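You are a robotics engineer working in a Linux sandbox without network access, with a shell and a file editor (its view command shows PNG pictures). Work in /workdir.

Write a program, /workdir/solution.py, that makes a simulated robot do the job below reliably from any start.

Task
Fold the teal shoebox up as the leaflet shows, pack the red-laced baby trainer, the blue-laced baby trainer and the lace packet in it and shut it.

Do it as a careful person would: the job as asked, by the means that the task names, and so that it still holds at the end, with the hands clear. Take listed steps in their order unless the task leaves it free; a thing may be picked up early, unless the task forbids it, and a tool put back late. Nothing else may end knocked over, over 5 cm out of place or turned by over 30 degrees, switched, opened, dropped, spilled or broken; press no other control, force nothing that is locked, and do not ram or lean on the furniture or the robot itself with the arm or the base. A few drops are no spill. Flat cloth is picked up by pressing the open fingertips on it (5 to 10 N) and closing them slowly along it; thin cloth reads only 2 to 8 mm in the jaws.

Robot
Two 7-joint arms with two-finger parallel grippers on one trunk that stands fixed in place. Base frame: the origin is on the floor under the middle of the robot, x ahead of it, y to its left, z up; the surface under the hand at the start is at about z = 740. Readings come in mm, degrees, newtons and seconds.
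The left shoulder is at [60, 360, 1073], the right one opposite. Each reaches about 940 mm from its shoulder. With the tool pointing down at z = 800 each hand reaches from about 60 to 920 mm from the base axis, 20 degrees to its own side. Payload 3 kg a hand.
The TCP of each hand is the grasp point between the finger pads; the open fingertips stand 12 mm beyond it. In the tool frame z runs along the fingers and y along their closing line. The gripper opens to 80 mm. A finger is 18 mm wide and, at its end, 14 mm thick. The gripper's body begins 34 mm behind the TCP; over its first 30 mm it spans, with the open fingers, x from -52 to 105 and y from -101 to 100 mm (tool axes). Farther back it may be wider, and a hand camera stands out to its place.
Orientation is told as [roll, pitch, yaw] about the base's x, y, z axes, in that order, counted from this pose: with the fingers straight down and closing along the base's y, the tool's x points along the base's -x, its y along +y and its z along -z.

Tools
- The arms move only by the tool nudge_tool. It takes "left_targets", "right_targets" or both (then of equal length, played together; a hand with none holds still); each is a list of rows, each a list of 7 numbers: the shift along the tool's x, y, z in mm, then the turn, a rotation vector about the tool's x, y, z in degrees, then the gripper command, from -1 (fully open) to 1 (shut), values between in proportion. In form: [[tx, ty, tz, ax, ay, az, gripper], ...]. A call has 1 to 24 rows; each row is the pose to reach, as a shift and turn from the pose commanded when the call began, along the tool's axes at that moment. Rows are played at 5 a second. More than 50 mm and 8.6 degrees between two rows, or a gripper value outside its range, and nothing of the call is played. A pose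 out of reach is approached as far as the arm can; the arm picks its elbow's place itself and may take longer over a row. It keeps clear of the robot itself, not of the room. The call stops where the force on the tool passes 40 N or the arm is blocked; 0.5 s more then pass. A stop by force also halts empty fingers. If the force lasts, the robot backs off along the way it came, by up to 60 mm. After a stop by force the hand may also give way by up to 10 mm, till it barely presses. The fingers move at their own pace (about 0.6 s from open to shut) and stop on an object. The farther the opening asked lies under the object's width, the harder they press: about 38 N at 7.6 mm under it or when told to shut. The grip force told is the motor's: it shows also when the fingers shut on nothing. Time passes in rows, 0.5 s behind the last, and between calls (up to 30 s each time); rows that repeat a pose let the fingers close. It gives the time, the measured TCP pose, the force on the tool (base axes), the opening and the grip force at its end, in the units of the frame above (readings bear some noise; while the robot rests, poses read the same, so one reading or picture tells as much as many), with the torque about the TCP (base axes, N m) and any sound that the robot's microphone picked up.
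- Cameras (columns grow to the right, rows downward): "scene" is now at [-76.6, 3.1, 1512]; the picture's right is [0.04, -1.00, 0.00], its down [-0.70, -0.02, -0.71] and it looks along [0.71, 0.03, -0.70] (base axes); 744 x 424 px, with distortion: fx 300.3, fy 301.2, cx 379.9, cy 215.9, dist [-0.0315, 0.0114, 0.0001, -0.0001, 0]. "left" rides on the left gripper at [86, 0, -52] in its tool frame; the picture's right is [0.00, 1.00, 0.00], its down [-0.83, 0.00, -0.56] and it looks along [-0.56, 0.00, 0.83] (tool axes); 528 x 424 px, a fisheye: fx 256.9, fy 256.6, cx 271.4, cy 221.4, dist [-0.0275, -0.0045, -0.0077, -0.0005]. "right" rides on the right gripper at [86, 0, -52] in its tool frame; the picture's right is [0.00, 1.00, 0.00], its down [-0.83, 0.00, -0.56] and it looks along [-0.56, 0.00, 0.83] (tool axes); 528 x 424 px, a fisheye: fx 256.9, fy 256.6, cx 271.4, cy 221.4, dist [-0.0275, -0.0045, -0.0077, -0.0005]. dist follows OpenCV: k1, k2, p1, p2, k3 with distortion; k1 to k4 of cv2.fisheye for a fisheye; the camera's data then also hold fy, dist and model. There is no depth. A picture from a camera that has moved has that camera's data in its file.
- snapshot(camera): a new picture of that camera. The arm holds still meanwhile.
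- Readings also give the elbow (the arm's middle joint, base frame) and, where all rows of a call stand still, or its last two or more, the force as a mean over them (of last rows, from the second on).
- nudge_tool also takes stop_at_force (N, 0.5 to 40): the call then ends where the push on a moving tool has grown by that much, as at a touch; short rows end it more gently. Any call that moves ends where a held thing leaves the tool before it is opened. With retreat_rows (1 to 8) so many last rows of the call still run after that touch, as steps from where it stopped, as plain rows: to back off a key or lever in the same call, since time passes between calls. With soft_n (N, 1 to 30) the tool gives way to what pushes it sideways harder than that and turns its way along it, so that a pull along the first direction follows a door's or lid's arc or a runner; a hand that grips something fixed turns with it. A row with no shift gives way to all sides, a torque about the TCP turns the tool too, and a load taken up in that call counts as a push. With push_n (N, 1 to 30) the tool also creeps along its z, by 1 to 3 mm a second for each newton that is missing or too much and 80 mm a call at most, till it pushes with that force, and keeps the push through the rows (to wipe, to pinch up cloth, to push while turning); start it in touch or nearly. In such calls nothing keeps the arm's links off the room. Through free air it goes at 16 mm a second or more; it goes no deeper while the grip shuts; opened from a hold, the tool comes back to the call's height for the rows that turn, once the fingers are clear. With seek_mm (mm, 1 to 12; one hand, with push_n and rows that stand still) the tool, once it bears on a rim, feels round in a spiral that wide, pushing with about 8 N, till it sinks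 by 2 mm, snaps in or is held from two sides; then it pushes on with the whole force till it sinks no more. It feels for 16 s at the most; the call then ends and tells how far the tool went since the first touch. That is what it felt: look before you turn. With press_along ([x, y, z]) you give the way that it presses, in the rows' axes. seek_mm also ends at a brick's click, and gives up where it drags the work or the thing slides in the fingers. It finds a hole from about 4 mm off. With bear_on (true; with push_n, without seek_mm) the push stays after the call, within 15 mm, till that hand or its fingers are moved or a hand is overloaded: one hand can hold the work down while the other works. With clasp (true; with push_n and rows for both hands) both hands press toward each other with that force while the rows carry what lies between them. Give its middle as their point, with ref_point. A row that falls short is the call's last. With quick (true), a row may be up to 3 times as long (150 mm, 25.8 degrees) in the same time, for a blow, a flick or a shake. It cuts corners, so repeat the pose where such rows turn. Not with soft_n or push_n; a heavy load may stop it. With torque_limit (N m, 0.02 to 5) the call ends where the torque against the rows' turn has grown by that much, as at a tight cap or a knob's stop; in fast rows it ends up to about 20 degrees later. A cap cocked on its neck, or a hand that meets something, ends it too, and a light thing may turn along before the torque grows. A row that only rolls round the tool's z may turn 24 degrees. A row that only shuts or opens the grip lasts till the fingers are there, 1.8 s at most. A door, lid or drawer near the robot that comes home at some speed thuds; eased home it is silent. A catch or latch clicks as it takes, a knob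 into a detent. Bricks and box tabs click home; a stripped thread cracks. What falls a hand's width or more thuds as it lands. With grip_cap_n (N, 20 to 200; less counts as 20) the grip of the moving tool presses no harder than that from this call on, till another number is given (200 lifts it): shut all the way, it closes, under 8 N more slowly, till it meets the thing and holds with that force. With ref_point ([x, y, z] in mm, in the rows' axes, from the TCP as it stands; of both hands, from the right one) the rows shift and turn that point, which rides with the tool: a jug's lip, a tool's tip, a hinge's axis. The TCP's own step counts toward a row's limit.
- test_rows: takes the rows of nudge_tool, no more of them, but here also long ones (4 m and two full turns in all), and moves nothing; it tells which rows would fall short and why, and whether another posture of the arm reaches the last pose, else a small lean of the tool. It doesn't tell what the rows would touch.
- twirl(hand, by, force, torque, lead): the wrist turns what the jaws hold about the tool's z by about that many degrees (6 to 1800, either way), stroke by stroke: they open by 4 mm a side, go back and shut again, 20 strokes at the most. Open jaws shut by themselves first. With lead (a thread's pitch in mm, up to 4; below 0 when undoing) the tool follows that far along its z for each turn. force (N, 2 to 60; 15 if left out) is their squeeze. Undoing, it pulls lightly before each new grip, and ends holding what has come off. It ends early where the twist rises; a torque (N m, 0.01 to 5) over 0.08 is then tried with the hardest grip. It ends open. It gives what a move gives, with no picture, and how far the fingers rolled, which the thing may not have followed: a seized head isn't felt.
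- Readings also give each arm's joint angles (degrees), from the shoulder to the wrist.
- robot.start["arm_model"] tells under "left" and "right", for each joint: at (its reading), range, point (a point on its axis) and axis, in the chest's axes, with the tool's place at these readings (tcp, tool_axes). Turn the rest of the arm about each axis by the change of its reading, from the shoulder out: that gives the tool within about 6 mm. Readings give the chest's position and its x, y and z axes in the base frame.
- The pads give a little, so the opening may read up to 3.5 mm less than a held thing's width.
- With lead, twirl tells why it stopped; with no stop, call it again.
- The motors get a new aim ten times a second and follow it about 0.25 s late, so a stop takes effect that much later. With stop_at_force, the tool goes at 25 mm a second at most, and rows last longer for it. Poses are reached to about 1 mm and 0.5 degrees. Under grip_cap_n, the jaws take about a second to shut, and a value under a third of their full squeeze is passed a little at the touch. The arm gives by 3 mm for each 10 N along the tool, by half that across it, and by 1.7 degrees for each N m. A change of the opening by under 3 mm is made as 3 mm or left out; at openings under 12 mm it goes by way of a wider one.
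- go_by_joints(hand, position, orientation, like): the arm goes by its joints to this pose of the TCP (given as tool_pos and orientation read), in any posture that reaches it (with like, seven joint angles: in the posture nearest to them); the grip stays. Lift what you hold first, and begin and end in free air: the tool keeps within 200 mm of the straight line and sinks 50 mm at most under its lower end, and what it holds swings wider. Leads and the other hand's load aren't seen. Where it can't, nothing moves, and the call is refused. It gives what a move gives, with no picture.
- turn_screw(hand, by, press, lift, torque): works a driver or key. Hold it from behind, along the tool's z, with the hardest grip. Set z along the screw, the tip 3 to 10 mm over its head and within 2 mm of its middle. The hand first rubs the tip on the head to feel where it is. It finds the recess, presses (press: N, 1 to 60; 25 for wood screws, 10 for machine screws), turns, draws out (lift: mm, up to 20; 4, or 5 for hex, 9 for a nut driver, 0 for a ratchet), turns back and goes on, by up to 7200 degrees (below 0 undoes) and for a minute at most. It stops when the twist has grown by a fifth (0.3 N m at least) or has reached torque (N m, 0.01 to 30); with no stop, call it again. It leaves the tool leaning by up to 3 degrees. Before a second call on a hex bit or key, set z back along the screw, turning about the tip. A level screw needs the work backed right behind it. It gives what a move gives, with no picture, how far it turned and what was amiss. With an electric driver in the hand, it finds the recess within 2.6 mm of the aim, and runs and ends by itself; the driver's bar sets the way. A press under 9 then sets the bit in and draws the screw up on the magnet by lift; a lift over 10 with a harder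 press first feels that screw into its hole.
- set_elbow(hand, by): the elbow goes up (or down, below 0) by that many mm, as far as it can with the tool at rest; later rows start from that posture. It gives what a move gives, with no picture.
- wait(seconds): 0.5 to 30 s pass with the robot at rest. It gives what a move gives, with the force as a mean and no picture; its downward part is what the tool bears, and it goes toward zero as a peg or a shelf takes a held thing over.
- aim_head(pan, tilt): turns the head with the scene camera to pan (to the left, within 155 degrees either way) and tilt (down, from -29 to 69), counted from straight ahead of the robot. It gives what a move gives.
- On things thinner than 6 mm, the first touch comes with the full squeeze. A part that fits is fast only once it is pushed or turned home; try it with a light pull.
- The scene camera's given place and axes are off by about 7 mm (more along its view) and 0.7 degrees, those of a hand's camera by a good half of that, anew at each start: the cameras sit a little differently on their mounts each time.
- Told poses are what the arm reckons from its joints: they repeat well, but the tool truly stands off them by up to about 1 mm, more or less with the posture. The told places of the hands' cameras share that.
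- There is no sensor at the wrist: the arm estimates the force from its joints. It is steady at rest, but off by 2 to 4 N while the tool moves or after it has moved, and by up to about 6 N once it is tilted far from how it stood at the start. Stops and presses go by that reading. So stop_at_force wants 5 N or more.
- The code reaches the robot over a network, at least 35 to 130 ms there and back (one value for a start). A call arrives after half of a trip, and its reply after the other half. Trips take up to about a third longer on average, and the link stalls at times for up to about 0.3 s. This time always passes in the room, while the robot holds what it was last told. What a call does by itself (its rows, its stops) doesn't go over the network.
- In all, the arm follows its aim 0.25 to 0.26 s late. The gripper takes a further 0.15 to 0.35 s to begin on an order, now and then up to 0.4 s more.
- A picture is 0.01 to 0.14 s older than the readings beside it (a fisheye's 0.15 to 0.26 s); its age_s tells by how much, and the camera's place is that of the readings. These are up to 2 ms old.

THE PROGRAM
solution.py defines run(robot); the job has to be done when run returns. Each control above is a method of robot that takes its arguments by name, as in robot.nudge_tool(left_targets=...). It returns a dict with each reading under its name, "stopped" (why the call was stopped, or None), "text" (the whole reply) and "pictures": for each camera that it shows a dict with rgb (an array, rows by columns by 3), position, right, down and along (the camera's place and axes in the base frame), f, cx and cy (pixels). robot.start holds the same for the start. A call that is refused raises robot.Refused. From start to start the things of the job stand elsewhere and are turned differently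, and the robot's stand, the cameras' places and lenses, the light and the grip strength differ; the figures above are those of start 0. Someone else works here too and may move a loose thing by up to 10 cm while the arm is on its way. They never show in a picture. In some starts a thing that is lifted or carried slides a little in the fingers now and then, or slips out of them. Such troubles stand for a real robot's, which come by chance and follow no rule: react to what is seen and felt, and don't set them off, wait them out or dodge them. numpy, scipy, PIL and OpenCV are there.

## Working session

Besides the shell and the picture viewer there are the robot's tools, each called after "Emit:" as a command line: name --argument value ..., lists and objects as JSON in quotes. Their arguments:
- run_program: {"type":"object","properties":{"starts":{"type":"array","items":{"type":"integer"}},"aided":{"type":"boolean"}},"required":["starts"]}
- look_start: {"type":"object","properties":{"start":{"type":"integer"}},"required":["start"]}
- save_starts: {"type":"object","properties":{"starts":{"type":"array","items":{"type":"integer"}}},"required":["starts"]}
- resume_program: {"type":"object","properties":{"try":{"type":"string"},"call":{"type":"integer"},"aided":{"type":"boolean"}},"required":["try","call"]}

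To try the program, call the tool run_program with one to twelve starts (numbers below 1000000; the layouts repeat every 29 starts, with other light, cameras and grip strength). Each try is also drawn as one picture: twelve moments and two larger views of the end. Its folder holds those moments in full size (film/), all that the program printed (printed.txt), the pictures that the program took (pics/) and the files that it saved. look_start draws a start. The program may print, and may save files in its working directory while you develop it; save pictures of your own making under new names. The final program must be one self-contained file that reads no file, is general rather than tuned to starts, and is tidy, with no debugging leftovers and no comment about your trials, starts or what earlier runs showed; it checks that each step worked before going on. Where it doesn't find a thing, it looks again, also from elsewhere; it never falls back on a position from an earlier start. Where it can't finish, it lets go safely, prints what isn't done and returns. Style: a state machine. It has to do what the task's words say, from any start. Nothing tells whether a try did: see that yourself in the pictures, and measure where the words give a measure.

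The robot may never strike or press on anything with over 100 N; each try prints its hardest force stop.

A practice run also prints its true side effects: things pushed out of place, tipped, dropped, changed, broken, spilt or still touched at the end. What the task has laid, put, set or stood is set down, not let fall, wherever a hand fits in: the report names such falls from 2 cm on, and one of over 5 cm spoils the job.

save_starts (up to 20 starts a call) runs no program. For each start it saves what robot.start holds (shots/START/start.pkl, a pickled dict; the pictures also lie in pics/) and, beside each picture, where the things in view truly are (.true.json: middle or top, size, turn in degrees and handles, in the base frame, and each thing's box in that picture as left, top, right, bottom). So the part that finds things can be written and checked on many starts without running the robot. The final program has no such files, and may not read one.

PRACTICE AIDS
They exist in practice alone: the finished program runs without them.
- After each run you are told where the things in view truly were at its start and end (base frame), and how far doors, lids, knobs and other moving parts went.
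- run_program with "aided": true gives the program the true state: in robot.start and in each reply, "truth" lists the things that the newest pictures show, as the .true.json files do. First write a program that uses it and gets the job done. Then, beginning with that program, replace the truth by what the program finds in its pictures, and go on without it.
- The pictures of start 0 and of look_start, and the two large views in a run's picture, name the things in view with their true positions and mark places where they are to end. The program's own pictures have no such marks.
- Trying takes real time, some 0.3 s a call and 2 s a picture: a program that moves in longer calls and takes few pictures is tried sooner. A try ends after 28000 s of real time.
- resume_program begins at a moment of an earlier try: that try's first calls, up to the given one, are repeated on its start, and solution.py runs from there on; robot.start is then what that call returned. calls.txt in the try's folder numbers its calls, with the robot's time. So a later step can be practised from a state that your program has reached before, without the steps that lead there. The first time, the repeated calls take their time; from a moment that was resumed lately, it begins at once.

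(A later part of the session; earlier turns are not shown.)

```bash
cd /workdir && cat src/18_chain.py src/25_view.py src/28_shape.py src/29_goods.py
```

```text
class Chain:
    """The kinematics of one arm."""

    def __init__(self, model, chest):
        self.points, self.axes = np.array(model["point"], float) + chest, np.array(model["axis"], float)
        self.zero, self.limits = np.array(model["at"], float), np.array(model["range"], float).T
        self.tool = np.array(model["tcp"], float) + chest, np.array(model["tool_axes"], float).T

    def forward(self, angles):
        """The tool's position and axes, and the point and direction of every joint."""
        axes, shift, points, directions = np.eye(3), np.zeros(3), [], []
        for point, axis, angle in zip(self.points, self.axes, angles - self.zero):
            points.append(axes @ point + shift)
            directions.append(axes @ axis)
            bend = turn(axis, angle)
            axes, shift = axes @ bend, axes @ (point - bend @ point) + shift
        return axes @ self.tool[0] + shift, axes @ self.tool[1], np.array(points), np.array(directions)

    def solve(self, way, seed, margin=3.0):
        """Joint angles near `seed` that reach the waypoint, or None."""
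        angles = np.array(seed, float)
        for _ in range(60):
            position, axes, points, directions = self.forward(angles)
            error = np.r_[(way.position - position) / 300, Rotation.from_matrix(way.axes @ axes.T).as_rotvec()]
            if np.linalg.norm(error) < 2e-3:
                return angles
            slopes = np.vstack([np.cross(directions, position - points).T / 300, directions.T])
            error *= min(1, 0.3 / np.linalg.norm(error))
            step = slopes.T @ np.linalg.solve(slopes @ slopes.T + 1e-4 * np.eye(6), error)
            angles = np.clip(angles + np.degrees(step), self.limits[0] + margin, self.limits[1] - margin)
        return None


BROWN = np.array([140.0, 103.0, 80.0])


class View:
    """A hand camera's picture. `mount` corrects the camera's told place: three shifts (mm), three turns (degrees)."""

    def __init__(self, picture, mount, gains=1.0):
        self.mount = mount
        self.told = np.array(picture["position"], float), np.array([picture[k] for k in ("right", "down", "along")]).T
        self.focal, self.centre = np.array([picture["f"], picture["fy"]]), np.array([picture["cx"], picture["cy"]])
        self.angles = np.linspace(0, 1.25, 500)
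        self.radii = self.angles * np.polyval([*picture["dist"][::-1], 1], self.angles ** 2)
        self.rgb = cv2.GaussianBlur(np.float32(picture["rgb"] * np.asarray(gains)), (0, 0), 0.7)
        red, green, blue = np.moveaxis(self.rgb, 2, 0)
        light = red + green + blue + 15
        self.vivid = np.ptp(self.rgb, axis=2) > 0.07 * light
        self.tealness, self.brownness = green + blue - 2 * red, (red - green) / light
        self.teal = (self.tealness > 0.17 * light) & (green > 0.7 * blue) & (green > 1.2 * red)
        self.yellow = (green - blue > 0.17 * light) & (red > green) & (red - green < 0.9 * (green - blue))
        self.red = red - green - 1.5 * np.maximum(green - blue, 0) > 0.08 * light
        self.blue = (blue - green > 0.025 * light) & (blue > red)
        self.bare = self.vivid & ~self.teal & (cv2.dilate(np.uint8(self.yellow | self.red | self.blue), np.ones((7, 7))) == 0)
        parts = blobs(self.teal, 150)
        self.card = sum((part for part in parts if part.sum() > parts[0].sum() / 3), np.zeros(self.teal.shape)) > 0

    def place(self, mount=None):
        mount = self.mount if mount is None else mount
        position, axes = self.told
        return position + axes @ mount[:3], axes @ Rotation.from_rotvec(np.radians(mount[3:])).as_matrix()

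    def project(self, points, mount=None):
        position, axes = self.place(mount)
        seen = (np.asarray(points, float) - position) @ axes
        aside = np.hypot(seen[..., 0], seen[..., 1]) + 1e-9
        radius = np.interp(np.arctan2(aside, seen[..., 2]), self.angles, self.radii)
        return seen[..., :2] * (radius / aside)[..., None] * self.focal + self.centre

    def rays(self, pixels):
        flat = (np.asarray(pixels, float) - self.centre) / self.focal
        radius = np.hypot(flat[..., 0], flat[..., 1]) + 1e-9
        angle = np.interp(radius, self.radii, self.angles)
        return np.concatenate([flat * (np.sin(angle) / radius)[..., None], np.cos(angle)[..., None]], -1) @ self.place()[1].T

    def ground(self, pixels, height=0.0):
        """Where the pixels' rays meet the level `height` over the board."""
        position, rays = self.place()[0], self.rays(pixels)
        return position + rays * ((BOARD + height - position[2]) / np.minimum(rays[..., 2:], -0.05))

    def balance(self):
        """Gains for the three colours that give the board its known brown."""
        ahead, aside = np.meshgrid(np.arange(460, 810, 10), np.arange(-380, 381, 10))
        pixels = self.project(np.dstack([ahead, aside, np.full(ahead.shape, BOARD)]))
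        colours = self.sample(self.rgb, pixels)[self.sample(self.vivid & ~self.teal, pixels) > 0.9]
        return BROWN / np.median(colours, 0) if len(colours) > 100 else np.ones(3)

    def sample(self, layer, pixels):
        pixels = np.asarray(pixels, np.float32)
        return cv2.remap(layer.astype(np.float32), pixels[..., 0], pixels[..., 1], cv2.INTER_LINEAR)


def blobs(mask, least):
    """The connected parts of a mask with that many pixels at least, the largest first."""
    count, labels, stats, _ = cv2.connectedComponentsWithStats(mask.astype(np.uint8))
    order = sorted(range(1, count), key=lambda label: -stats[label, cv2.CC_STAT_AREA])
    return [labels == label for label in order if stats[label, cv2.CC_STAT_AREA] >= least]


def pixels_of(mask):
    return np.argwhere(mask)[:, ::-1].astype(float)


def meeting(views, pixels):
    """The point nearest to the rays through one pixel of each view."""
    across = [np.eye(3) - np.outer(ray, ray) for ray in (view.rays(pixel) for view, pixel in zip(views, pixels))]
    return np.linalg.solve(sum(across), sum(each @ view.place()[0] for each, view in zip(across, views)))


def settle(errors, values, centre, spread, scale, rounds=3):
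    """Robust least squares: makes errors(values) small, with each value kept about `spread` near `centre`."""
    values = np.array(values, float)
    for _ in range(rounds):
        now = errors(values)
        slopes = np.array([(errors(values + 0.05 * step) - now) / 0.05 for step in np.eye(len(values))]).T
        weights = 1 / (scale ** 2 + now ** 2)
        values -= np.linalg.solve(slopes.T @ (slopes * weights[:, None]) + np.diag(spread ** -2.0),
                                  slopes.T @ (weights * now) + (values - centre) / spread ** 2)
    return values


def rim_points(outline, step):
    """Points along a panel's outline, and the direction of the outline at each."""
    corners = np.array([(*corner, CARD / 2) for corner in outline])
    points, directions = [], []
    for start, end in zip(corners, np.roll(corners, -1, 0)):
        length = np.linalg.norm(end - start)
        count = int(np.ceil(length / step))
        points += list(np.linspace(start, end, count, endpoint=False))
        directions += [(end - start) / length] * count
    return np.array(points), np.array(directions)


HUB = np.array([0.0, 50.0, 0.0])        # the middle of the flat blank
RIMS = {name: rim_points(panel[3], 7.0) for name, panel in PANELS.items()}


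class Box(Frame):
    """The box as it stands: the frame of its floor and the angles of its creases."""

    def __init__(self, origin, yaw, folds=None):
        super().__init__((origin[0], origin[1], BOARD), yaw)
        self.folds = dict(folds or {})

    def changed(self, shift=(0, 0, 0), twist=0.0, **folds):
        return Box(self.origin + shift, self.yaw + twist, {**self.folds, **folds})

    def middle(self):
        return self.origin if self.folds.get("back", 0) > 45 else self(HUB)

    def values(self, creases):
        return np.array([*self.origin[:2], self.yaw, *(self.folds.get(name, 0.0) for name in creases)])

    def with_values(self, values, creases):
        return Box(values[:2], values[2], {**self.folds, **dict(zip(creases, values[3:]))})

    def rims(self, ahead=0.0):
        """The outline points of every panel in the base frame, `ahead` mm along the outline."""
        placed = placements(self.folds)
        return [self((points + ahead * directions) @ placed[name][0].T + placed[name][1])
                for name, (points, directions) in RIMS.items()]

    def silhouette(self, view):
        canvas = np.zeros(view.teal.shape, np.uint8)
        for rim in self.rims():
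            cv2.fillPoly(canvas, [np.round(view.project(rim) * 8).astype(np.int32)], 1, shift=3)
        return canvas > 0

    def misfit(self, views):
        """The pixels that contradict this box, as a share of the card that the views show."""
        wrong = 0
        for view in views:
            drawn = self.silhouette(view)
            wrong += np.count_nonzero(view.card & ~drawn) + np.count_nonzero(drawn & view.bare)
        return wrong / max(1, sum(np.count_nonzero(view.card) for view in views))

    def edges(self, view, reach):
        """Which outline points lie on the silhouette, their normals in the picture, and the card's edge seen there."""
        pixels, ahead = (view.project(np.vstack(self.rims(step))) for step in (2.0, 2.5))
        normals = (ahead - pixels)[:, ::-1] * (1, -1)
        normals /= np.linalg.norm(normals, axis=1, keepdims=True) + 1e-9
        covered = view.sample(self.silhouette(view), pixels[:, None] + normals[:, None] * np.array([[2.0], [-2.0]])) > 0.5
        normals[covered[:, 0]] *= -1
        steps = np.arange(-reach - 3, reach + 3.1, 0.5)
        lines = pixels[:, None] + normals[:, None] * steps[:, None]
        inside = view.sample(view.card, lines) > 0.5
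        leaving = inside[:, :-1] & ~inside[:, 1:] & (abs(steps[:-1]) <= reach)
        nearest = np.argmin(np.where(leaving, abs(steps[:-1]), np.inf), 1)
        fall = np.maximum(-np.diff(view.sample(view.tealness, lines)), 0) ** 2 + 1e-6
        fall *= abs(steps[:-1] - steps[nearest, None]) <= 2.5
        found = pixels + normals * (fall @ (steps[:-1] + 0.25) / fall.sum(1))[:, None]
        beyond = view.sample(view.vivid, found[:, None] + normals[:, None] * 3)[:, 0] > 0.5
        chosen = (covered[:, 0] != covered[:, 1]) & leaving.any(1) & beyond
        return chosen, normals[chosen], found[chosen]

    def centred(self, views):
        """This box, shifted so that its silhouettes lie on the card."""
        shifts = []
        for view in views:
            drawn = self.silhouette(view)[::3, ::3]
            if drawn.any() and view.card[::3, ::3].any():
                seen, own = (view.ground(3 * pixels_of(mask).mean(0), 20) for mask in (view.card[::3, ::3], drawn))
                shifts.append(seen - own)
        return self.changed(np.mean(shifts, 0)) if shifts else self

    def searched(self, views):
        """This box at the place and in the direction that fit the views best."""
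        start = self.centred(views).centred(views)
        tries = (start.changed(twist=twist).centred(views).centred(views) for twist in range(0, 360, 15))
        return min(tries, key=lambda box: box.misfit(views))

    def loose(self):
        """The creases that have been bent and are not locked at a right angle."""
        return [name for name, angle in self.folds.items() if angle != 90]

    def reshaped(self, views):
        """This box with its loose creases set, one by one, to the angles that fit the views best."""
        box = self
        for name in self.loose() * 2:
            box = min([box, *(box.changed(**{name: angle}) for angle in range(1, 107, 15))],
                      key=lambda each: each.misfit(views))
        return box

    def fitted(self, views, reaches=(16, 8, 4, 3)):
        """This box with its place, its direction and its loose creases fitted to the card's edges."""
        creases = self.loose()
        box, centre = self, np.r_[self.values(creases), 0]
        spread = np.array([50, 50, 30, *[8] * len(creases), 0.5])
        for reach in reaches:
            edges = [box.edges(view, reach) for view in views]

            def errors(values):
                points = np.vstack(self.with_values(values, creases).rims(2.0))
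                return np.concatenate([np.sum((view.project(points[chosen]) - found) * normals, 1)
                                       for view, (chosen, normals, found) in zip(views, edges)]) + values[-1]

            box = self.with_values(settle(errors, np.r_[box.values(creases), 0], centre, spread, reach / 4, 2), creases)
        return box


def calibrate(box, views):
    """Corrects the mounts of {hand: views} by the flat blank, which they show from several sides."""
    values = centre = np.r_[box.values(()), np.zeros(13)]
    spread = np.array([50, 50, 30, *[3, 3, 3, 0.4, 0.4, 0.4] * 2, 0.5])
    pairs = [(view, slice(3 + 6 * index, 9 + 6 * index)) for index, hand in enumerate(HANDS) for view in views[hand]]
    for reach in (12, 6, 3, 3):
        edges = [box.edges(view, reach) for view, _ in pairs]

        def errors(values):
            points = np.vstack(box.with_values(values, ()).rims(2.0))
            return np.concatenate([np.sum((view.project(points[chosen], values[part]) - found) * normals, 1)
                                   for (view, part), (chosen, normals, found) in zip(pairs, edges)]) + values[-1]

        values = settle(errors, values, centre, spread, reach / 2, 2)
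        box = box.with_values(values, ())
        for view, part in pairs:
            view.mount[:] = values[part]
    return box


def both_sides(points):
    return np.array([(sign * u, v, w) for u, v, w in points for sign in (1, -1)], float)


RED, BLUE, PACKET = "red-laced trainer", "blue-laced trainer", "lace packet"
TRAINER_HULL = both_sides([(5, 50, 10), (15.5, 42, 12), (20.5, 25, 9), (13.5, -42, 11), (6, -49.5, 11), (6.5, 49, 15),
                           (19.5, 30, 17), (6, 0, 35), (11, -19, 35), (13.5, -42.5, 34), (7.5, -48.5, 35.5)])
PACKET_HULL = both_sides([(15, v, w) for v in (-37.5, 37.5) for w in (0, 18)])
LACES = np.array([0, 6.5, 32.5])
COMPASS = np.array([heading(angle)[:2] for angle in range(0, 360, 12)])


def aliases(name):
    """The names that a thing may be seen under: a trainer whose laces are hidden has none."""
    return (name,) if name == PACKET else (name, None)


class Good(Frame):
    """A thing to pack, its second axis along it (to a trainer's toe), upright or rolled on its side."""

    def __init__(self, name, origin, yaw, roll=0):
        super().__init__((origin[0], origin[1], BOARD), yaw)
        self.name, self.roll = name, roll
        self.hull = PACKET_HULL if name == PACKET else TRAINER_HULL
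        self.size = np.array((30, 75, 18) if name == PACKET else (44, 105, 39), float)
        self.width = self.size[2] if roll else 30.5     # where it is gripped
        self.misfit = 0.0

    def points(self, own=None):
        """Where the corners of its hull lie, or other points of its own."""
        centred = (self.hull if own is None else own) - UP * self.size[2] / 2
        return self(centred @ turn((0, 1, 0), self.roll).T + UP * self.size[0 if self.roll else 2] / 2)

    def corners(self):
        """Its hull together with its footprint."""
        return self.points(np.vstack([self.hull, self.hull * (1, 1, 0)]))

    def fitted(self, view, patch):
        """This thing, moved on the board till its hull fits the patch of the picture."""
        def errors(values):
            good = Good(self.name, values[:2], values[2], self.roll)
            return np.r_[patch.errors(view.project(good.points())),
                         [] if patch.laces is None else view.project(good.points(LACES)) - patch.laces]

        start = np.array([*self.origin[:2], self.yaw])
        values = settle(errors, start, start, np.array([50.0, 50, 60]), 3.0, 7)
        good = Good(self.name, values[:2], values[2], self.roll)
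        good.misfit = np.mean(abs(errors(values))) * np.linalg.norm(view.place()[0] - good.origin) / view.focal[0]
        return good


class Patch:
    """The pixels of one of the goods."""

    def __init__(self, view, mask, trainer):
        self.pixels = pixels_of(mask)
        self.extent = (self.pixels @ COMPASS.T).max(0) + 0.3
        self.area = cv2.fillConvexPoly(np.zeros(mask.shape, np.uint8), cv2.convexHull(np.int32(self.pixels)), 1) > 0
        self.name, self.laces = PACKET, None
        if trainer:
            laces = {RED: view.red & self.area, BLUE: view.blue & self.area}
            name = max(laces, key=lambda key: laces[key].sum())
            shown = laces[name].sum() > 0.01 * self.area.sum()
            self.name, self.laces = (name, pixels_of(laces[name]).mean(0)) if shown else (None, None)

    def errors(self, corners):
        return (corners @ COMPASS.T).max(0) - self.extent

    def good(self, view):
        """The thing on the board that explains these pixels best."""
        spread = view.ground(self.pixels, 15)[:, :2]
        long = np.linalg.eigh(np.cov(spread.T))[1][:, 1]
        yaw = np.degrees(np.arctan2(long[1], long[0])) - 90
        tries = [Good(self.name, spread.mean(0), yaw + twist, roll).fitted(view, self)
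                 for twist in (0, 180) for roll in (0, 90, -90)]
        return min(tries, key=lambda good: good.misfit + 0.3 * bool(good.roll))


def patches(view):
    """The patches that have the colours of the goods."""
    def parts(mask, bridge=3):
        return blobs(cv2.morphologyEx(np.uint8(mask), cv2.MORPH_CLOSE, np.ones((bridge, bridge))), 100)

    trainers = [Patch(view, mask, True) for mask in parts(view.yellow, 7)]
    laces = sum((patch.area for patch in trainers), np.zeros(view.red.shape)) > 0
    return trainers + [Patch(view, mask, False) for mask in parts(view.red) if laces[mask].mean() < 0.5]
```

```bash
cd /workdir && cat src/30_eyes.py; cat dev/rec.py dev/trace.py dev/lib.py; cat /tmp/e.py
```

```text
def front_edge(views):
    """The frame of the board's front edge: where, going ahead, the brown begins."""
    ahead, aside = np.meshgrid(np.arange(280.0, 580), np.arange(-300.0, 301, 10))
    step = np.r_[-np.ones(8), 0, np.ones(8)] / 8
    points = []
    for view in views:
        pixels = view.project(np.dstack([ahead, aside, np.full(ahead.shape, BOARD)]))
        plain = view.sample(~(view.teal | view.red | view.yellow) & (view.rgb.sum(2) > 40), pixels) > 0.99
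        plain = cv2.erode(np.uint8(plain), np.ones((1, 25)), borderValue=0)
        rise = cv2.filter2D(view.sample(view.brownness, pixels), -1, step[None]) * plain
        points += [(ahead[row, line.argmax()], aside[row, 0]) for row, line in enumerate(rise) if line.max() > 0.04]
    if len(points) < 30:
        raise Trouble("the board's edge is not to be seen")
    x, y = np.array(points).T
    start = np.array([max(x, key=lambda each: np.sum(abs(x - each) < 5)), 0.0])
    at, yaw = settle(lambda line: line[0] - np.radians(line[1]) * y - x, start, start, np.array([20.0, 2]), 1.5, 8)
    return Frame((at, 0, BOARD), yaw)


class Eyes:
    """Finds the box and the goods with the two hand cameras."""

    def __init__(self, robot, arms):
        self.robot, self.arms = robot, arms
        self.mounts = {hand: np.zeros(6) for hand in HANDS}
        self.gains = {hand: View(robot.start["pictures"][hand], self.mounts[hand]).balance() for hand in HANDS}
        self.edge = None
        self.last = []

    def view(self, hand):
        return View(self.robot.snapshot(camera=hand)["pictures"][hand], self.mounts[hand], self.gains[hand])

    def views_over(self, point, aside=140, camera=0, hands=HANDS):
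        """Pictures from high over both sides of a point, the cameras outward (0) or turned to the robot (-90)."""
        arms, frame = self.arms, Frame((np.clip(point[0], 420, 680), np.clip(point[1], -160, 160), BOARD), -90)
        ways = {hand: frame.side(hand).way((aside, 0, 265), attitude(camera), 80) for hand in hands}
        for hand in sorted(hands, key=lambda hand: frame.side(hand).axes[:, 0] @ (arms.aim[hand][0] - ways[hand].position)):
            if arms.miss(hand, (ways[hand].position, ways[hand].axes)) > 1 or arms.opening[hand] < 80:
                arms.swing(hand, ways[hand], (20, 5, 0, 135, 10, 45, -60 - camera))
        return [self.view(hand) for hand in hands]

    def survey(self):
        """Find the flat blank, calibrate the cameras on it and find the board's edge."""
        for mount in self.mounts.values():
            mount[:] = 0
        views = [self.view(hand) for hand in HANDS]
        box = Box((560, 0), 0).searched(views).fitted(views)
        middle = box(HUB) if box.misfit(views) < 0.4 else (560, 0)
        pairs = [self.views_over((min(middle[0], 600), middle[1]), camera=camera) for camera in (-70, 70, 0)]
        views = sum(pairs, [])
        box = calibrate(box.searched(views).fitted(views), dict(zip(HANDS, zip(*pairs))))
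        if box.misfit(views) > 0.08:
            raise Trouble("the flat blank is not to be seen")
        self.edge = front_edge(views)
        return box

    @staticmethod
    def best(guesses, views):
        """The guess, fitted to the views, that explains them best."""
        fits = [guess.fitted(views) for guess in guesses]
        if min(box.misfit(views) for box in fits) > 0.09:
            fits += [start.reshaped(views).fitted(views)
                     for guess in guesses for start in (guess, guess.centred(views), guess.searched(views))]
        return min(fits, key=lambda box: box.misfit(views))

    def box(self, *guesses, hands=HANDS):
        """The box in one of the guessed shapes; where it is not seen well, from nearer and from other sides."""
        middle = guesses[0].middle()
        for aside, camera in ((140, 0), (140, 0), (170, -60), (170, 50)):
            views = self.last = self.views_over(middle, aside, camera, hands)
            box = self.best(guesses, views)
            moved, middle = np.linalg.norm(box.middle() - middle), box.middle()
            if box.misfit(views) < 0.25 and moved < 50:
                return box
        raise Trouble("the box is not to be seen in the shape it should have")

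    def on_board(self, view):
        """The goods that a view shows on the board."""
        near = [patch for patch in patches(view)
                if np.all(abs(self.edge.local(view.ground(patch.pixels.mean(0), 15))[:2] - (225, 0))
                          < ((260, 520) if patch.name else (225, 420)))]
        return [good for good in (patch.good(view) for patch in near) if good.misfit < 4]

    def goods(self, aside=290, ahead=150, camera=-90):
        """The goods on the board, each as the nearer camera sees it."""
        seen = [(np.linalg.norm(view.place()[0] - good.origin) * (1 + good.misfit), good)
                for view in self.views_over(self.edge((ahead, 0, 0)), aside, camera) for good in self.on_board(view)]
        found = []
        for _, good in sorted(seen, key=lambda pair: pair[0]):
            if all(np.linalg.norm(good.origin - other.origin) > 35 for other in found):
                found.append(good)
        return found

    def again(self, hand, good):
        """The same thing as that hand's camera sees it now, or None."""
        seen = [each for each in self.on_board(self.view(hand))
                if each.name in aliases(good.name) and np.linalg.norm(each.origin - good.origin) < 150]
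        return min(seen, key=lambda each: np.linalg.norm(each.origin - good.origin), default=None)

    def at_box(self, name, box):
        """The thing's front and back part (box frame), if the last look showed it in or on the box, else None."""
        parts = []
        for view in self.last:
            near = [patch for patch in patches(view)
                    if np.all(abs(box.local(view.ground(patch.pixels.mean(0), 45))[:2]) < (125, 95))]
            named = [patch for wanted in aliases(name) for patch in near if patch.name == wanted]
            if not named:
                return None
            order = np.argsort(box.local(view.ground(named[0].pixels, 45))[:, 1])
            parts.append([third.mean(0) for third in np.array_split(named[0].pixels[order], 3)[::2]])
        ends = np.array([box.local(meeting(self.last, pixels)) for pixels in zip(*parts)])
        return ends if np.all(abs(ends.mean(0)[:2]) < (85, 56)) or ends[:, 2].max() > 45 else None


class Load:
    """A thing in the fingers, watched by that hand's camera. `grip` is the pose that it was taken in."""

    def __init__(self, eyes, hand, good, grip):
        self.eyes, self.hand, self.good = eyes, hand, good
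        marks = np.array([(0, -37.5, 0), (0, 37.5, 18)] if good.name == PACKET else [(0, -49.5, 11), (0, -47, 35.5)])
        self.marks, self.hull = ((points - grip.position) @ grip.axes for points in (good.points(marks), good.corners()))
        self.bias = self.offsets()(np.zeros(2))

    @staticmethod
    def slid(points, sag, tilt):
        return points @ turn((0, 1, 0), tilt).T + (0, 0, sag)

    def offsets(self):
        """For a sag and a tilt, by how many pixels a new picture belies the two ends of the thing's near face."""
        view, arms = self.eyes.view(self.hand), self.eyes.arms

        def marks(values):
            return view.project(arms.position(self.hand) + self.slid(self.marks, *values) @ arms.axes(self.hand).T)

        column, row = marks(np.zeros(2)).mean(0).astype(int)
        strip = np.s_[:, column - 5:column + 6]
        colour = (view.red if self.good.name == PACKET else view.yellow)[strip].mean(1) > 0.3
        light = view.rgb[strip][..., 0].mean(1)
        bridge = np.ones((25 if self.good.name == PACKET else 3, 1))
        face = cv2.morphologyEx(np.uint8(colour & (light > 0.5 * light[row]))[:, None], cv2.MORPH_CLOSE, bridge)[:, 0]
        if not face[row]:
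            raise Trouble(f"the {self.good.name} does not sit right in the fingers")
        ends = np.array([row - np.argmin(face[row::-1]), row + np.argmin(face[row:])])
        return lambda values: marks(values)[:, 1] - ends

    def corners(self):
        """Its corners about the TCP as it hangs now, in the axes of a box that the hand is square to."""
        if self.eyes.arms.gap(self.hand) < 8:
            raise Trouble(f"the {self.good.name} has slipped out of the fingers")
        offsets = self.offsets()
        self.sag, self.tilt = settle(lambda values: offsets(values) - self.bias, np.zeros(2), np.zeros(2),
                                     np.array([6.0, 10]), 2.0, 8)
        if abs(self.sag) > 4 or abs(self.tilt) > 8:
            raise Trouble(f"the {self.good.name} has shifted in the fingers")
        return self.slid(self.hull, self.sag, self.tilt) @ DOWN.T


# ---- dev layer
import pickle, os
_S={'teal shoebox ':'', 'left ':'L','right ':'R','front ear':'fe','back ear':'be','lid wing':'wing','outer wall':'out','inner wall':'in','wall top':'top',' wall':'',' flap':''}
def short(n):
    for a,b in _S.items(): n=n.replace(a,b)
    return n
GN={RED:'red-laced baby trainer',BLUE:'blue-laced baby trainer',PACKET:'lace packet'}
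_LOG=open('log.txt','w'); _DEV=open('dev.txt','w')
import builtins
def print(*a):
    builtins.print(*a,file=_DEV,flush=True)
    if not str(a[0]).startswith((' ','==')) or RESUME: builtins.print(*a)
class Spy:
    def __init__(s,r,first=None,n=0):
        s._r=r; s.start=dict(r.start); s.n=n; s.rec=[]; s.T={}; s.tag=''; s.last=r.start; s.job=None
        if first: s.start['arm_model']=first['arm_model']; s.start['pictures']=first['pictures']
    def __getattr__(s,n):
        f=getattr(s._r,n)
        if n=='Refused': return f
        def g(*a,**k):
            s.n+=1
            try: o=f(*a,**k)
            except s._r.Refused as e:
                print('   REFUSED',s.n,n,str(e)[:150]); raise
            if n=='snapshot':
                p=dict(o['pictures'][k['camera']]); p['rgb']=cv2.imencode('.png',p['rgb'])[1]
                T={t['name']:t for t in o.get('truth',[])}; s.T.update({a:dict(b,n=s.n) for a,b in T.items()})
                s.rec.append(dict(n=s.n,tag=s.tag,hand=k['camera'],pic=p,T=T,reading={a:b for a,b in s.last.items() if a not in('pictures','truth','text')}))
            else:
                s.last=o; b=getattr(s,'job',None); b=b and b.box
                if b: _LOG.write(f"{s.n} {n[:5]} t{o['t']:.0f} "+' '.join(f"{h[0]}{b.local(o[h+'_tool_pos']).round().astype(int).tolist()}F{np.round(o[h+'_contact_force']).astype(int).tolist()}g{o[h+'_finger_gap']:.1f}".replace(' ','') for h in HANDS if n!='nudge_tool' or h+'_targets' in k or np.abs(o[h+'_contact_force']).max()>6)+(' STOP' if o['stopped'] else '')+'\n'); _LOG.flush()
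            for l in o.get('text','').split('\n'):
                if l.strip() and not l.startswith(('t:','left','right','chest','head','scene','truth','taken','stops so far')): print('   TEXT',s.n,l[:110])
            return o
        return g
    def fresh(s,k=3): return {a:b for a,b in s.T.items() if b['n']>s.n-k}
def _wrap(cls,name,after):
    f=getattr(cls,name)
    def g(s,*a,**k):
        o=f(s,*a,**k); after(s,o,*a,**k); return o
    setattr(cls,name,g)
def _box(s,b,*a,**k):
    T=s.robot.fresh(); t=T.get('teal shoebox'); F={short(n):x['now'] for n,x in T.items() if 'now' in x}
    s.robot.rec[-1]['box']=(b.origin,b.yaw,b.folds)
    print('  box',s.robot.n,b.origin[:2].round(),round(b.yaw,1),('err',(b.origin[:2]-t['centre'][:2]).round(1).tolist(),round(wrap(b.yaw-t['yaw']),1)) if t else '','m%.3f'%_M[0],
          ' '.join(f"{n}={v:.0f}"+(f"/{F[n]:.0f}" if n in F else '') for n,v in b.folds.items() if v!=90 or abs(F.get(n,90)-90)>7))
_M=[0]
_best=Eyes.best
def _best2(guesses,views):
    b=_best(guesses,views); _M[0]=b.misfit(views); return b
Eyes.best=staticmethod(_best2)
_wrap(Eyes,'box',_box)
def _good(s,g,*a,**k):
    for g in (g if isinstance(g,list) else [g]):
        if g is None: print('  good None'); continue
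        t=s.robot.fresh().get(GN.get(g.name))
        print('  good',s.robot.n,str(g.name)[:4],g.origin[:2].round(),round(g.yaw),g.roll,'m%.1f'%g.misfit,('err',g.local([*t['centre']])[:2].round(1).tolist(),round(wrap(g.yaw-t['yaw'],180)),t['tilt']) if t else '')
_wrap(Eyes,'again',_good); _wrap(Eyes,'goods',_good)
_corners=Load.corners
def _held(s):
    try: return _corners(s)
    finally:
        r=s.eyes.robot; A=s.eyes.arms; t=r.fresh(1).get(GN[s.good.name]); r.rec[-1]['held']=s.good.name
        if hasattr(s,'sag'):
            c=s.slid(s.hull,s.sag,s.tilt)@DOWN.T
            print('  held',r.n,'mid %.1f sag %.1f tilt %.1f'%((c[:,1].min()+c[:,1].max())/2,s.sag,s.tilt),'bias',s.bias.round().tolist(),'gap',A.gap(s.hand),('true',((np.array(t['centre'])-A.position(s.hand))@A.axes(s.hand)@DOWN.T).round(1).tolist(),t['tilt']) if t else '')
Load.corners=_held
def _packed(s,o,name,box):
    T=s.robot.fresh(3); t=T.get(GN[name])
    print('  at_box',name[:4],None if o is None else o.round().astype(int).tolist(),t and (box.local(t['centre']).round().astype(int).tolist(),round(wrap(t['yaw']-box.yaw)),t['tilt']))
_wrap(Eyes,'at_box',_packed)
_stroke=Moves.stroke; _K=[0]; _L=[]
def _stroke2(s,box,goal,edge):
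    _K[0]+=1; _L.append((box(HUB)[:2].round().astype(int).tolist(),round(box.yaw))); return _stroke(s,box,goal,edge)
Moves.stroke=_stroke2
def _state(i,name,act):
    def g(job):
        r=job.eyes.robot; r.job=job; r.tag=name; job.arms.wait(); e=job.eyes
        pickle.dump(dict(i=i,n=r.n,first={k:r.start[k] for k in('arm_model','pictures')},mounts=e.mounts,edge=e.edge and (e.edge.origin,e.edge.yaw),box=job.box and (job.box.origin,job.box.yaw,job.box.folds),goods=[(x.name,x.origin,x.yaw,x.roll) for x in job.goods],places=job.places,aims=job.aims,clicks=job.arms.clicks),open(f'state_{r.n}.pkl','wb'))
        print('==',i,name,'call',r.n,'t%.0f'%job.arms.reading['t'],'strokes %d %s'%(_K[0],_L) if i==2 else '',('edge',e.edge.origin[0].round(1),round(e.edge.yaw,1),[(t['centre'][0]-220,t['yaw']+90) for t in [r.T.get('packing kit board')] if t],[m.round(1).tolist() for m in e.mounts.values()]) if i==1 else '')
        try: act(job)
        except Trouble:
            A=job.arms; print('  TROUBLE at',r.n,*[(h[0],job.box and job.box.local(A.position(h)).round().tolist(),A.force(h).round().tolist(),A.gap(h),np.round(A.reading[h+'_joint angles']).astype(int).tolist()) for h in HANDS]); raise
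        if i==STOP: raise SystemExit
    return name,g
STATES[:]=[_state(i,*s) for i,s in enumerate(STATES)]
_run=run; _init=Job.__init__
def run(robot):
    D=pickle.load(open(RESUME,'rb')) if RESUME else None
    spy=Spy(robot,D and D['first'],D['n'] if D else 0)
    if D:
        del STATES[:D['i']]
        def init(job,r):
            _init(job,r); e=job.eyes; e.mounts.update(D['mounts']); e.edge=Frame(*D['edge']); job.box=Box(*D['box']); job.goods=[Good(*x) for x in D['goods']]; job.places=D.get('places',{RED:-40,BLUE:40}); job.aims=D.get('aims',{}); job.arms.clicks=D.get('clicks',0)
            job.arms.opening={h:80 if job.arms.gap(h)>78 else job.arms.gap(h) for h in HANDS}
            if 7<=D['i']<=10: job.look()
        Job.__init__=init
    try: _run(spy)
    except SystemExit: pass
    finally: pickle.dump(spy.rec,open('rec.pkl','wb'))
def tell(job,tag='',cams=('scene','right','left'),names=None):
    r=job.eyes.robot._r; T={}
    for c in cams: T.update({t['name']:t for t in r.snapshot(camera=c).get('truth',[])})
    b=T.get('teal shoebox'); A=job.arms
    print('>>',tag,(job.box.local(b['centre'])[:2].round().tolist(),round(wrap(b['yaw']-job.box.yaw)),b['tilt']) if b else None,' '.join(f"{short(n)}={t['now']:.1f}" for n,t in sorted(T.items()) if 'now' in t and abs(t['now'])>3 and (not names or short(n) in names)),
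          *[f"|{h[0]}{job.box.local(A.position(h)).round().astype(int).tolist()}F{A.force(h).round().astype(int).tolist()}g{A.gap(h):.1f}".replace(' ','') for h in HANDS],'clicks',A.clicks)
    return T
def setup(robot,n,box=None,opening=None):
    D=pickle.load(open(RESUME,'rb')); spy=Spy(robot,D['first'],n); job=Job(spy); spy.job=job; e=job.eyes
    e.mounts.update(D['mounts']); e.edge=Frame(*D['edge']); job.box=Box(*D['box']); job.goods=[Good(*x) for x in D['goods']]; job.places=D.get('places',{RED:-40,BLUE:40})
    if box: job.box=Box(box[:2],box[2],job.box.folds)
    if opening: job.arms.opening=dict(zip(HANDS,opening))
    return job
def traced(job,**k):
    mv=job.arms.move
    def f(*a,**o):
        try: return mv(*a,**o)
        finally: tell(job,job.eyes.robot.n,**k)
    job.arms.move=f
import glob,pickle,json,time,sys
exec(''.join(open(f).read() for f in sorted(glob.glob('/workdir/src/*.py'))))
def shot(s):
    st=pickle.load(open(f'/workdir/shots/{s}/start.pkl','rb')); T={}
    for c in('scene','left','right'): T.update({t['name']:t for t in json.load(open(f'/workdir/shots/{s}/pics/000_{c}.true.json'))['things']})
    return st,T
def put(rgb,name='/tmp/v.png'): cv2.imwrite(name,np.ascontiguousarray(np.clip(rgb,0,255).astype(np.uint8)[:,:,::-1]))
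def grid(ims,n):
    ims=ims+[ims[0]*0]*(-len(ims)%n); return np.vstack([np.hstack(ims[i:i+n]) for i in range(0,len(ims),n)])
def startview(st,h):
    p=st['pictures'][h]; return View(p,np.zeros(6),View(p,np.zeros(6)).balance())
def recs(run): return pickle.load(open(f'/workdir/runs/{run}/rec.pkl','rb'))
def state(run):
    return pickle.load(open(sorted(glob.glob(f'/workdir/runs/{run}/state_*.pkl'),key=lambda p:int(p.split('_')[-1][:-4]))[-1],'rb'))
def rview(r,D):
    p=dict(r['pic']); p['rgb']=cv2.imdecode(p['rgb'],1); h=r['hand']
    return View(p,D['mounts'][h],View(D['first']['pictures'][h],np.zeros(6)).balance())
def overlay(v,b,n=''):
    im=np.clip(v.rgb*1.3,0,255).astype(np.uint8).copy()
    if b:
        d=b.silhouette(v); im[v.card&~d]=(255,0,255); im[d&v.vivid&~v.teal]=(255,255,0)
    cv2.putText(im,str(n),(5,20),0,0.7,(255,255,255),2); return im
def run(robot):
    job=setup(robot,436); m=job.moves; A=job.arms
    T=tell(job,'stall',names=('lid','tuck','Lwing','Rwing','front','back'))
    b=T['teal shoebox']; B=Box(b['centre'],b['yaw'])
    for k in GN.values():
        if k in T: print('  ',k,B.local(T[k]['centre']).round(1).tolist(),round(wrap(T[k]['yaw']-b['yaw'])),T[k]['tilt'])
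```

```bash
cd /workdir; ls runs | tail -30
```

```text
062_start5
063_start5
064_start5
065_start5
066_start5
067_start5
068_start0
068_start2
068_start22
068_start3
069_start2
070_start2
071_start2
072_start2
073_start2
074_start2
075_start2
076_start1
076_start10
076_start15
076_start20
076_start26
076_start6
077_start12
077_start17
077_start4
077_start7
078_start17
079_start17
080_start17
```

```bash
cd /workdir && grep '>>' runs/078_start17/printed.txt | cut -c1-170; echo; grep '>>' runs/079_start17/printed.txt | cut -c1-170 | head -12; echo; grep '>>' runs/080_start17/printed.txt | cut -c1-170
```

```text
>> tuck ([1.0, 1.0], 1, 0) back=89.6 Lwing=172.0 Rwing=93.1 tuck=97.8 |l[-60,54,112]F[2,5,-1]g5.0 |r[11,45,176]F[1,-1,2]g49.8 clicks 0
>> left ([4.0, -5.0], 4, 0) back=89.3 Lwing=103.5 Rwing=93.1 tuck=99.6 |l[-230,30,200]F[0,1,0]g79.7 |r[11,45,175]F[0,-1,1]g49.8 clicks 0
>> low ([1.0, 3.0], 1, 0) back=91.3 front=89.9 Lwing=103.3 lid=47.9 Rwing=93.0 tuck=110.6 |l[-230,30,200]F[0,2,-1]g79.7 |r[12,-13,110]F[-1,1,3]g51.9 clicks 0
>> 53 ([1.0, 3.0], 1, 0) back=91.1 front=89.9 Lwing=103.3 lid=53.5 Rwing=93.0 tuck=111.3 |l[-230,30,200]F[0,2,-1]g79.7 |r[11,-13,102]F[-2,-1,5]g55.2 clicks 0
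>> 55 ([1.0, 3.0], 1, 0) back=91.1 front=89.9 Lwing=103.3 lid=55.6 Rwing=93.0 tuck=110.7 |l[-230,30,200]F[0,2,-1]g79.7 |r[11,-14,100]F[-1,-2,4]g55.2 clicks 0
>> 58 ([1.0, 3.0], 1, 0) back=91.2 front=89.9 Lwing=103.3 lid=58.6 Rwing=93.0 tuck=109.4 |l[-230,30,200]F[0,2,-1]g79.7 |r[11,-15,98]F[-1,0,4]g55.3 clicks 0
>> 61 ([1.0, 3.0], 1, 0) back=91.2 front=89.9 Lwing=103.3 lid=61.8 Rwing=93.0 tuck=108.3 |l[-230,30,200]F[0,2,-1]g79.7 |r[11,-17,96]F[-2,-2,5]g55.4 clicks 0
>> 64 ([1.0, 3.0], 1, 0) back=91.3 front=89.9 Lwing=103.3 lid=64.2 Rwing=93.0 tuck=107.1 |l[-230,30,200]F[0,2,-1]g79.7 |r[11,-18,93]F[0,-2,4]g55.4 clicks 0
>> 67 ([1.0, 3.0], 1, 0) back=91.3 front=89.9 Lwing=103.3 lid=66.6 Rwing=93.0 tuck=106.5 |l[-230,30,200]F[0,2,-1]g79.7 |r[11,-19,91]F[-1,-1,4]g55.4 clicks 0

>> 432 ([0.0, -0.0], 1, 0) Lwing=172.0 tuck=3.7 |l[-59,54,112]F[2,4,0]g5.0 |r[40,135,270]F[-1,0,-1]g79.9 clicks 0
>> 433 ([1.0, 1.0], 1, 0) Lwing=172.0 tuck=98.5 |l[-60,54,112]F[2,6,0]g5.0 |r[10,46,175]F[2,0,2]g49.7 clicks 0
>> 434 ([0.0, 1.0], 1, 0) Lwing=103.5 tuck=98.5 |l[-230,30,200]F[1,-1,0]g79.7 |r[10,46,175]F[0,0,2]g49.8 clicks 0
>> 436 ([1.0, 2.0], 0, 0) Lwing=103.3 lid=48.3 tuck=110.5 |l[-229,37,200]F[0,0,0]g79.7 |r[10,-13,110]F[-2,-1,4]g51.9 clicks 0
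>> 438 ([0.0, 5.0], 1, 0) Lwing=103.3 lid=66.8 tuck=111.5 |l[-229,36,200]F[0,0,-1]g79.7 |r[10,-16,92]F[-1,-1,5]g52.4 clicks 0
>> 440 ([1.0, 19.0], 0, 0) Lwing=103.3 lid=60.9 tuck=87.3 |l[-229,33,200]F[0,0,0]g79.7 |r[11,-9,103]F[-2,0,2]g51.7 clicks 0
>> 442 ([1.0, 19.0], 1, 0) Lwing=102.2 lid=72.1 tuck=77.5 |l[-229,15,200]F[1,1,1]g79.7 |r[10,-15,90]F[0,-1,2]g48.2 clicks 0
>> 444 ([-1.0, 26.0], 0, 0) Lwing=102.2 lid=64.6 tuck=73.3 |l[-228,-2,200]F[0,1,1]g79.7 |r[10,-8,102]F[-1,0,1]g47.7 clicks 0
>> 446 ([-0.0, 26.0], 0, 0) Lwing=101.0 lid=73.9 tuck=64.9 |l[-229,0,200]F[1,1,1]g79.7 |r[11,-13,90]F[1,0,2]g43.8 clicks 0
>> 448 ([-1.0, 31.0], 1, 0) Lwing=101.0 lid=67.1 tuck=64.9 |l[-231,-8,200]F[1,1,1]g79.7 |r[10,-5,102]F[-2,-1,0]g43.8 clicks 0

>> stall ([1.0, 7.0], 1, 0) back=91.4 front=88.1 Lwing=103.3 lid=61.6 Rwing=93.0 tuck=101.4 |l[-229,30,201]F[0,1,0]g79.7 |r[11,-15,96]F[2,-1,16]g56.3 clicks 0
```

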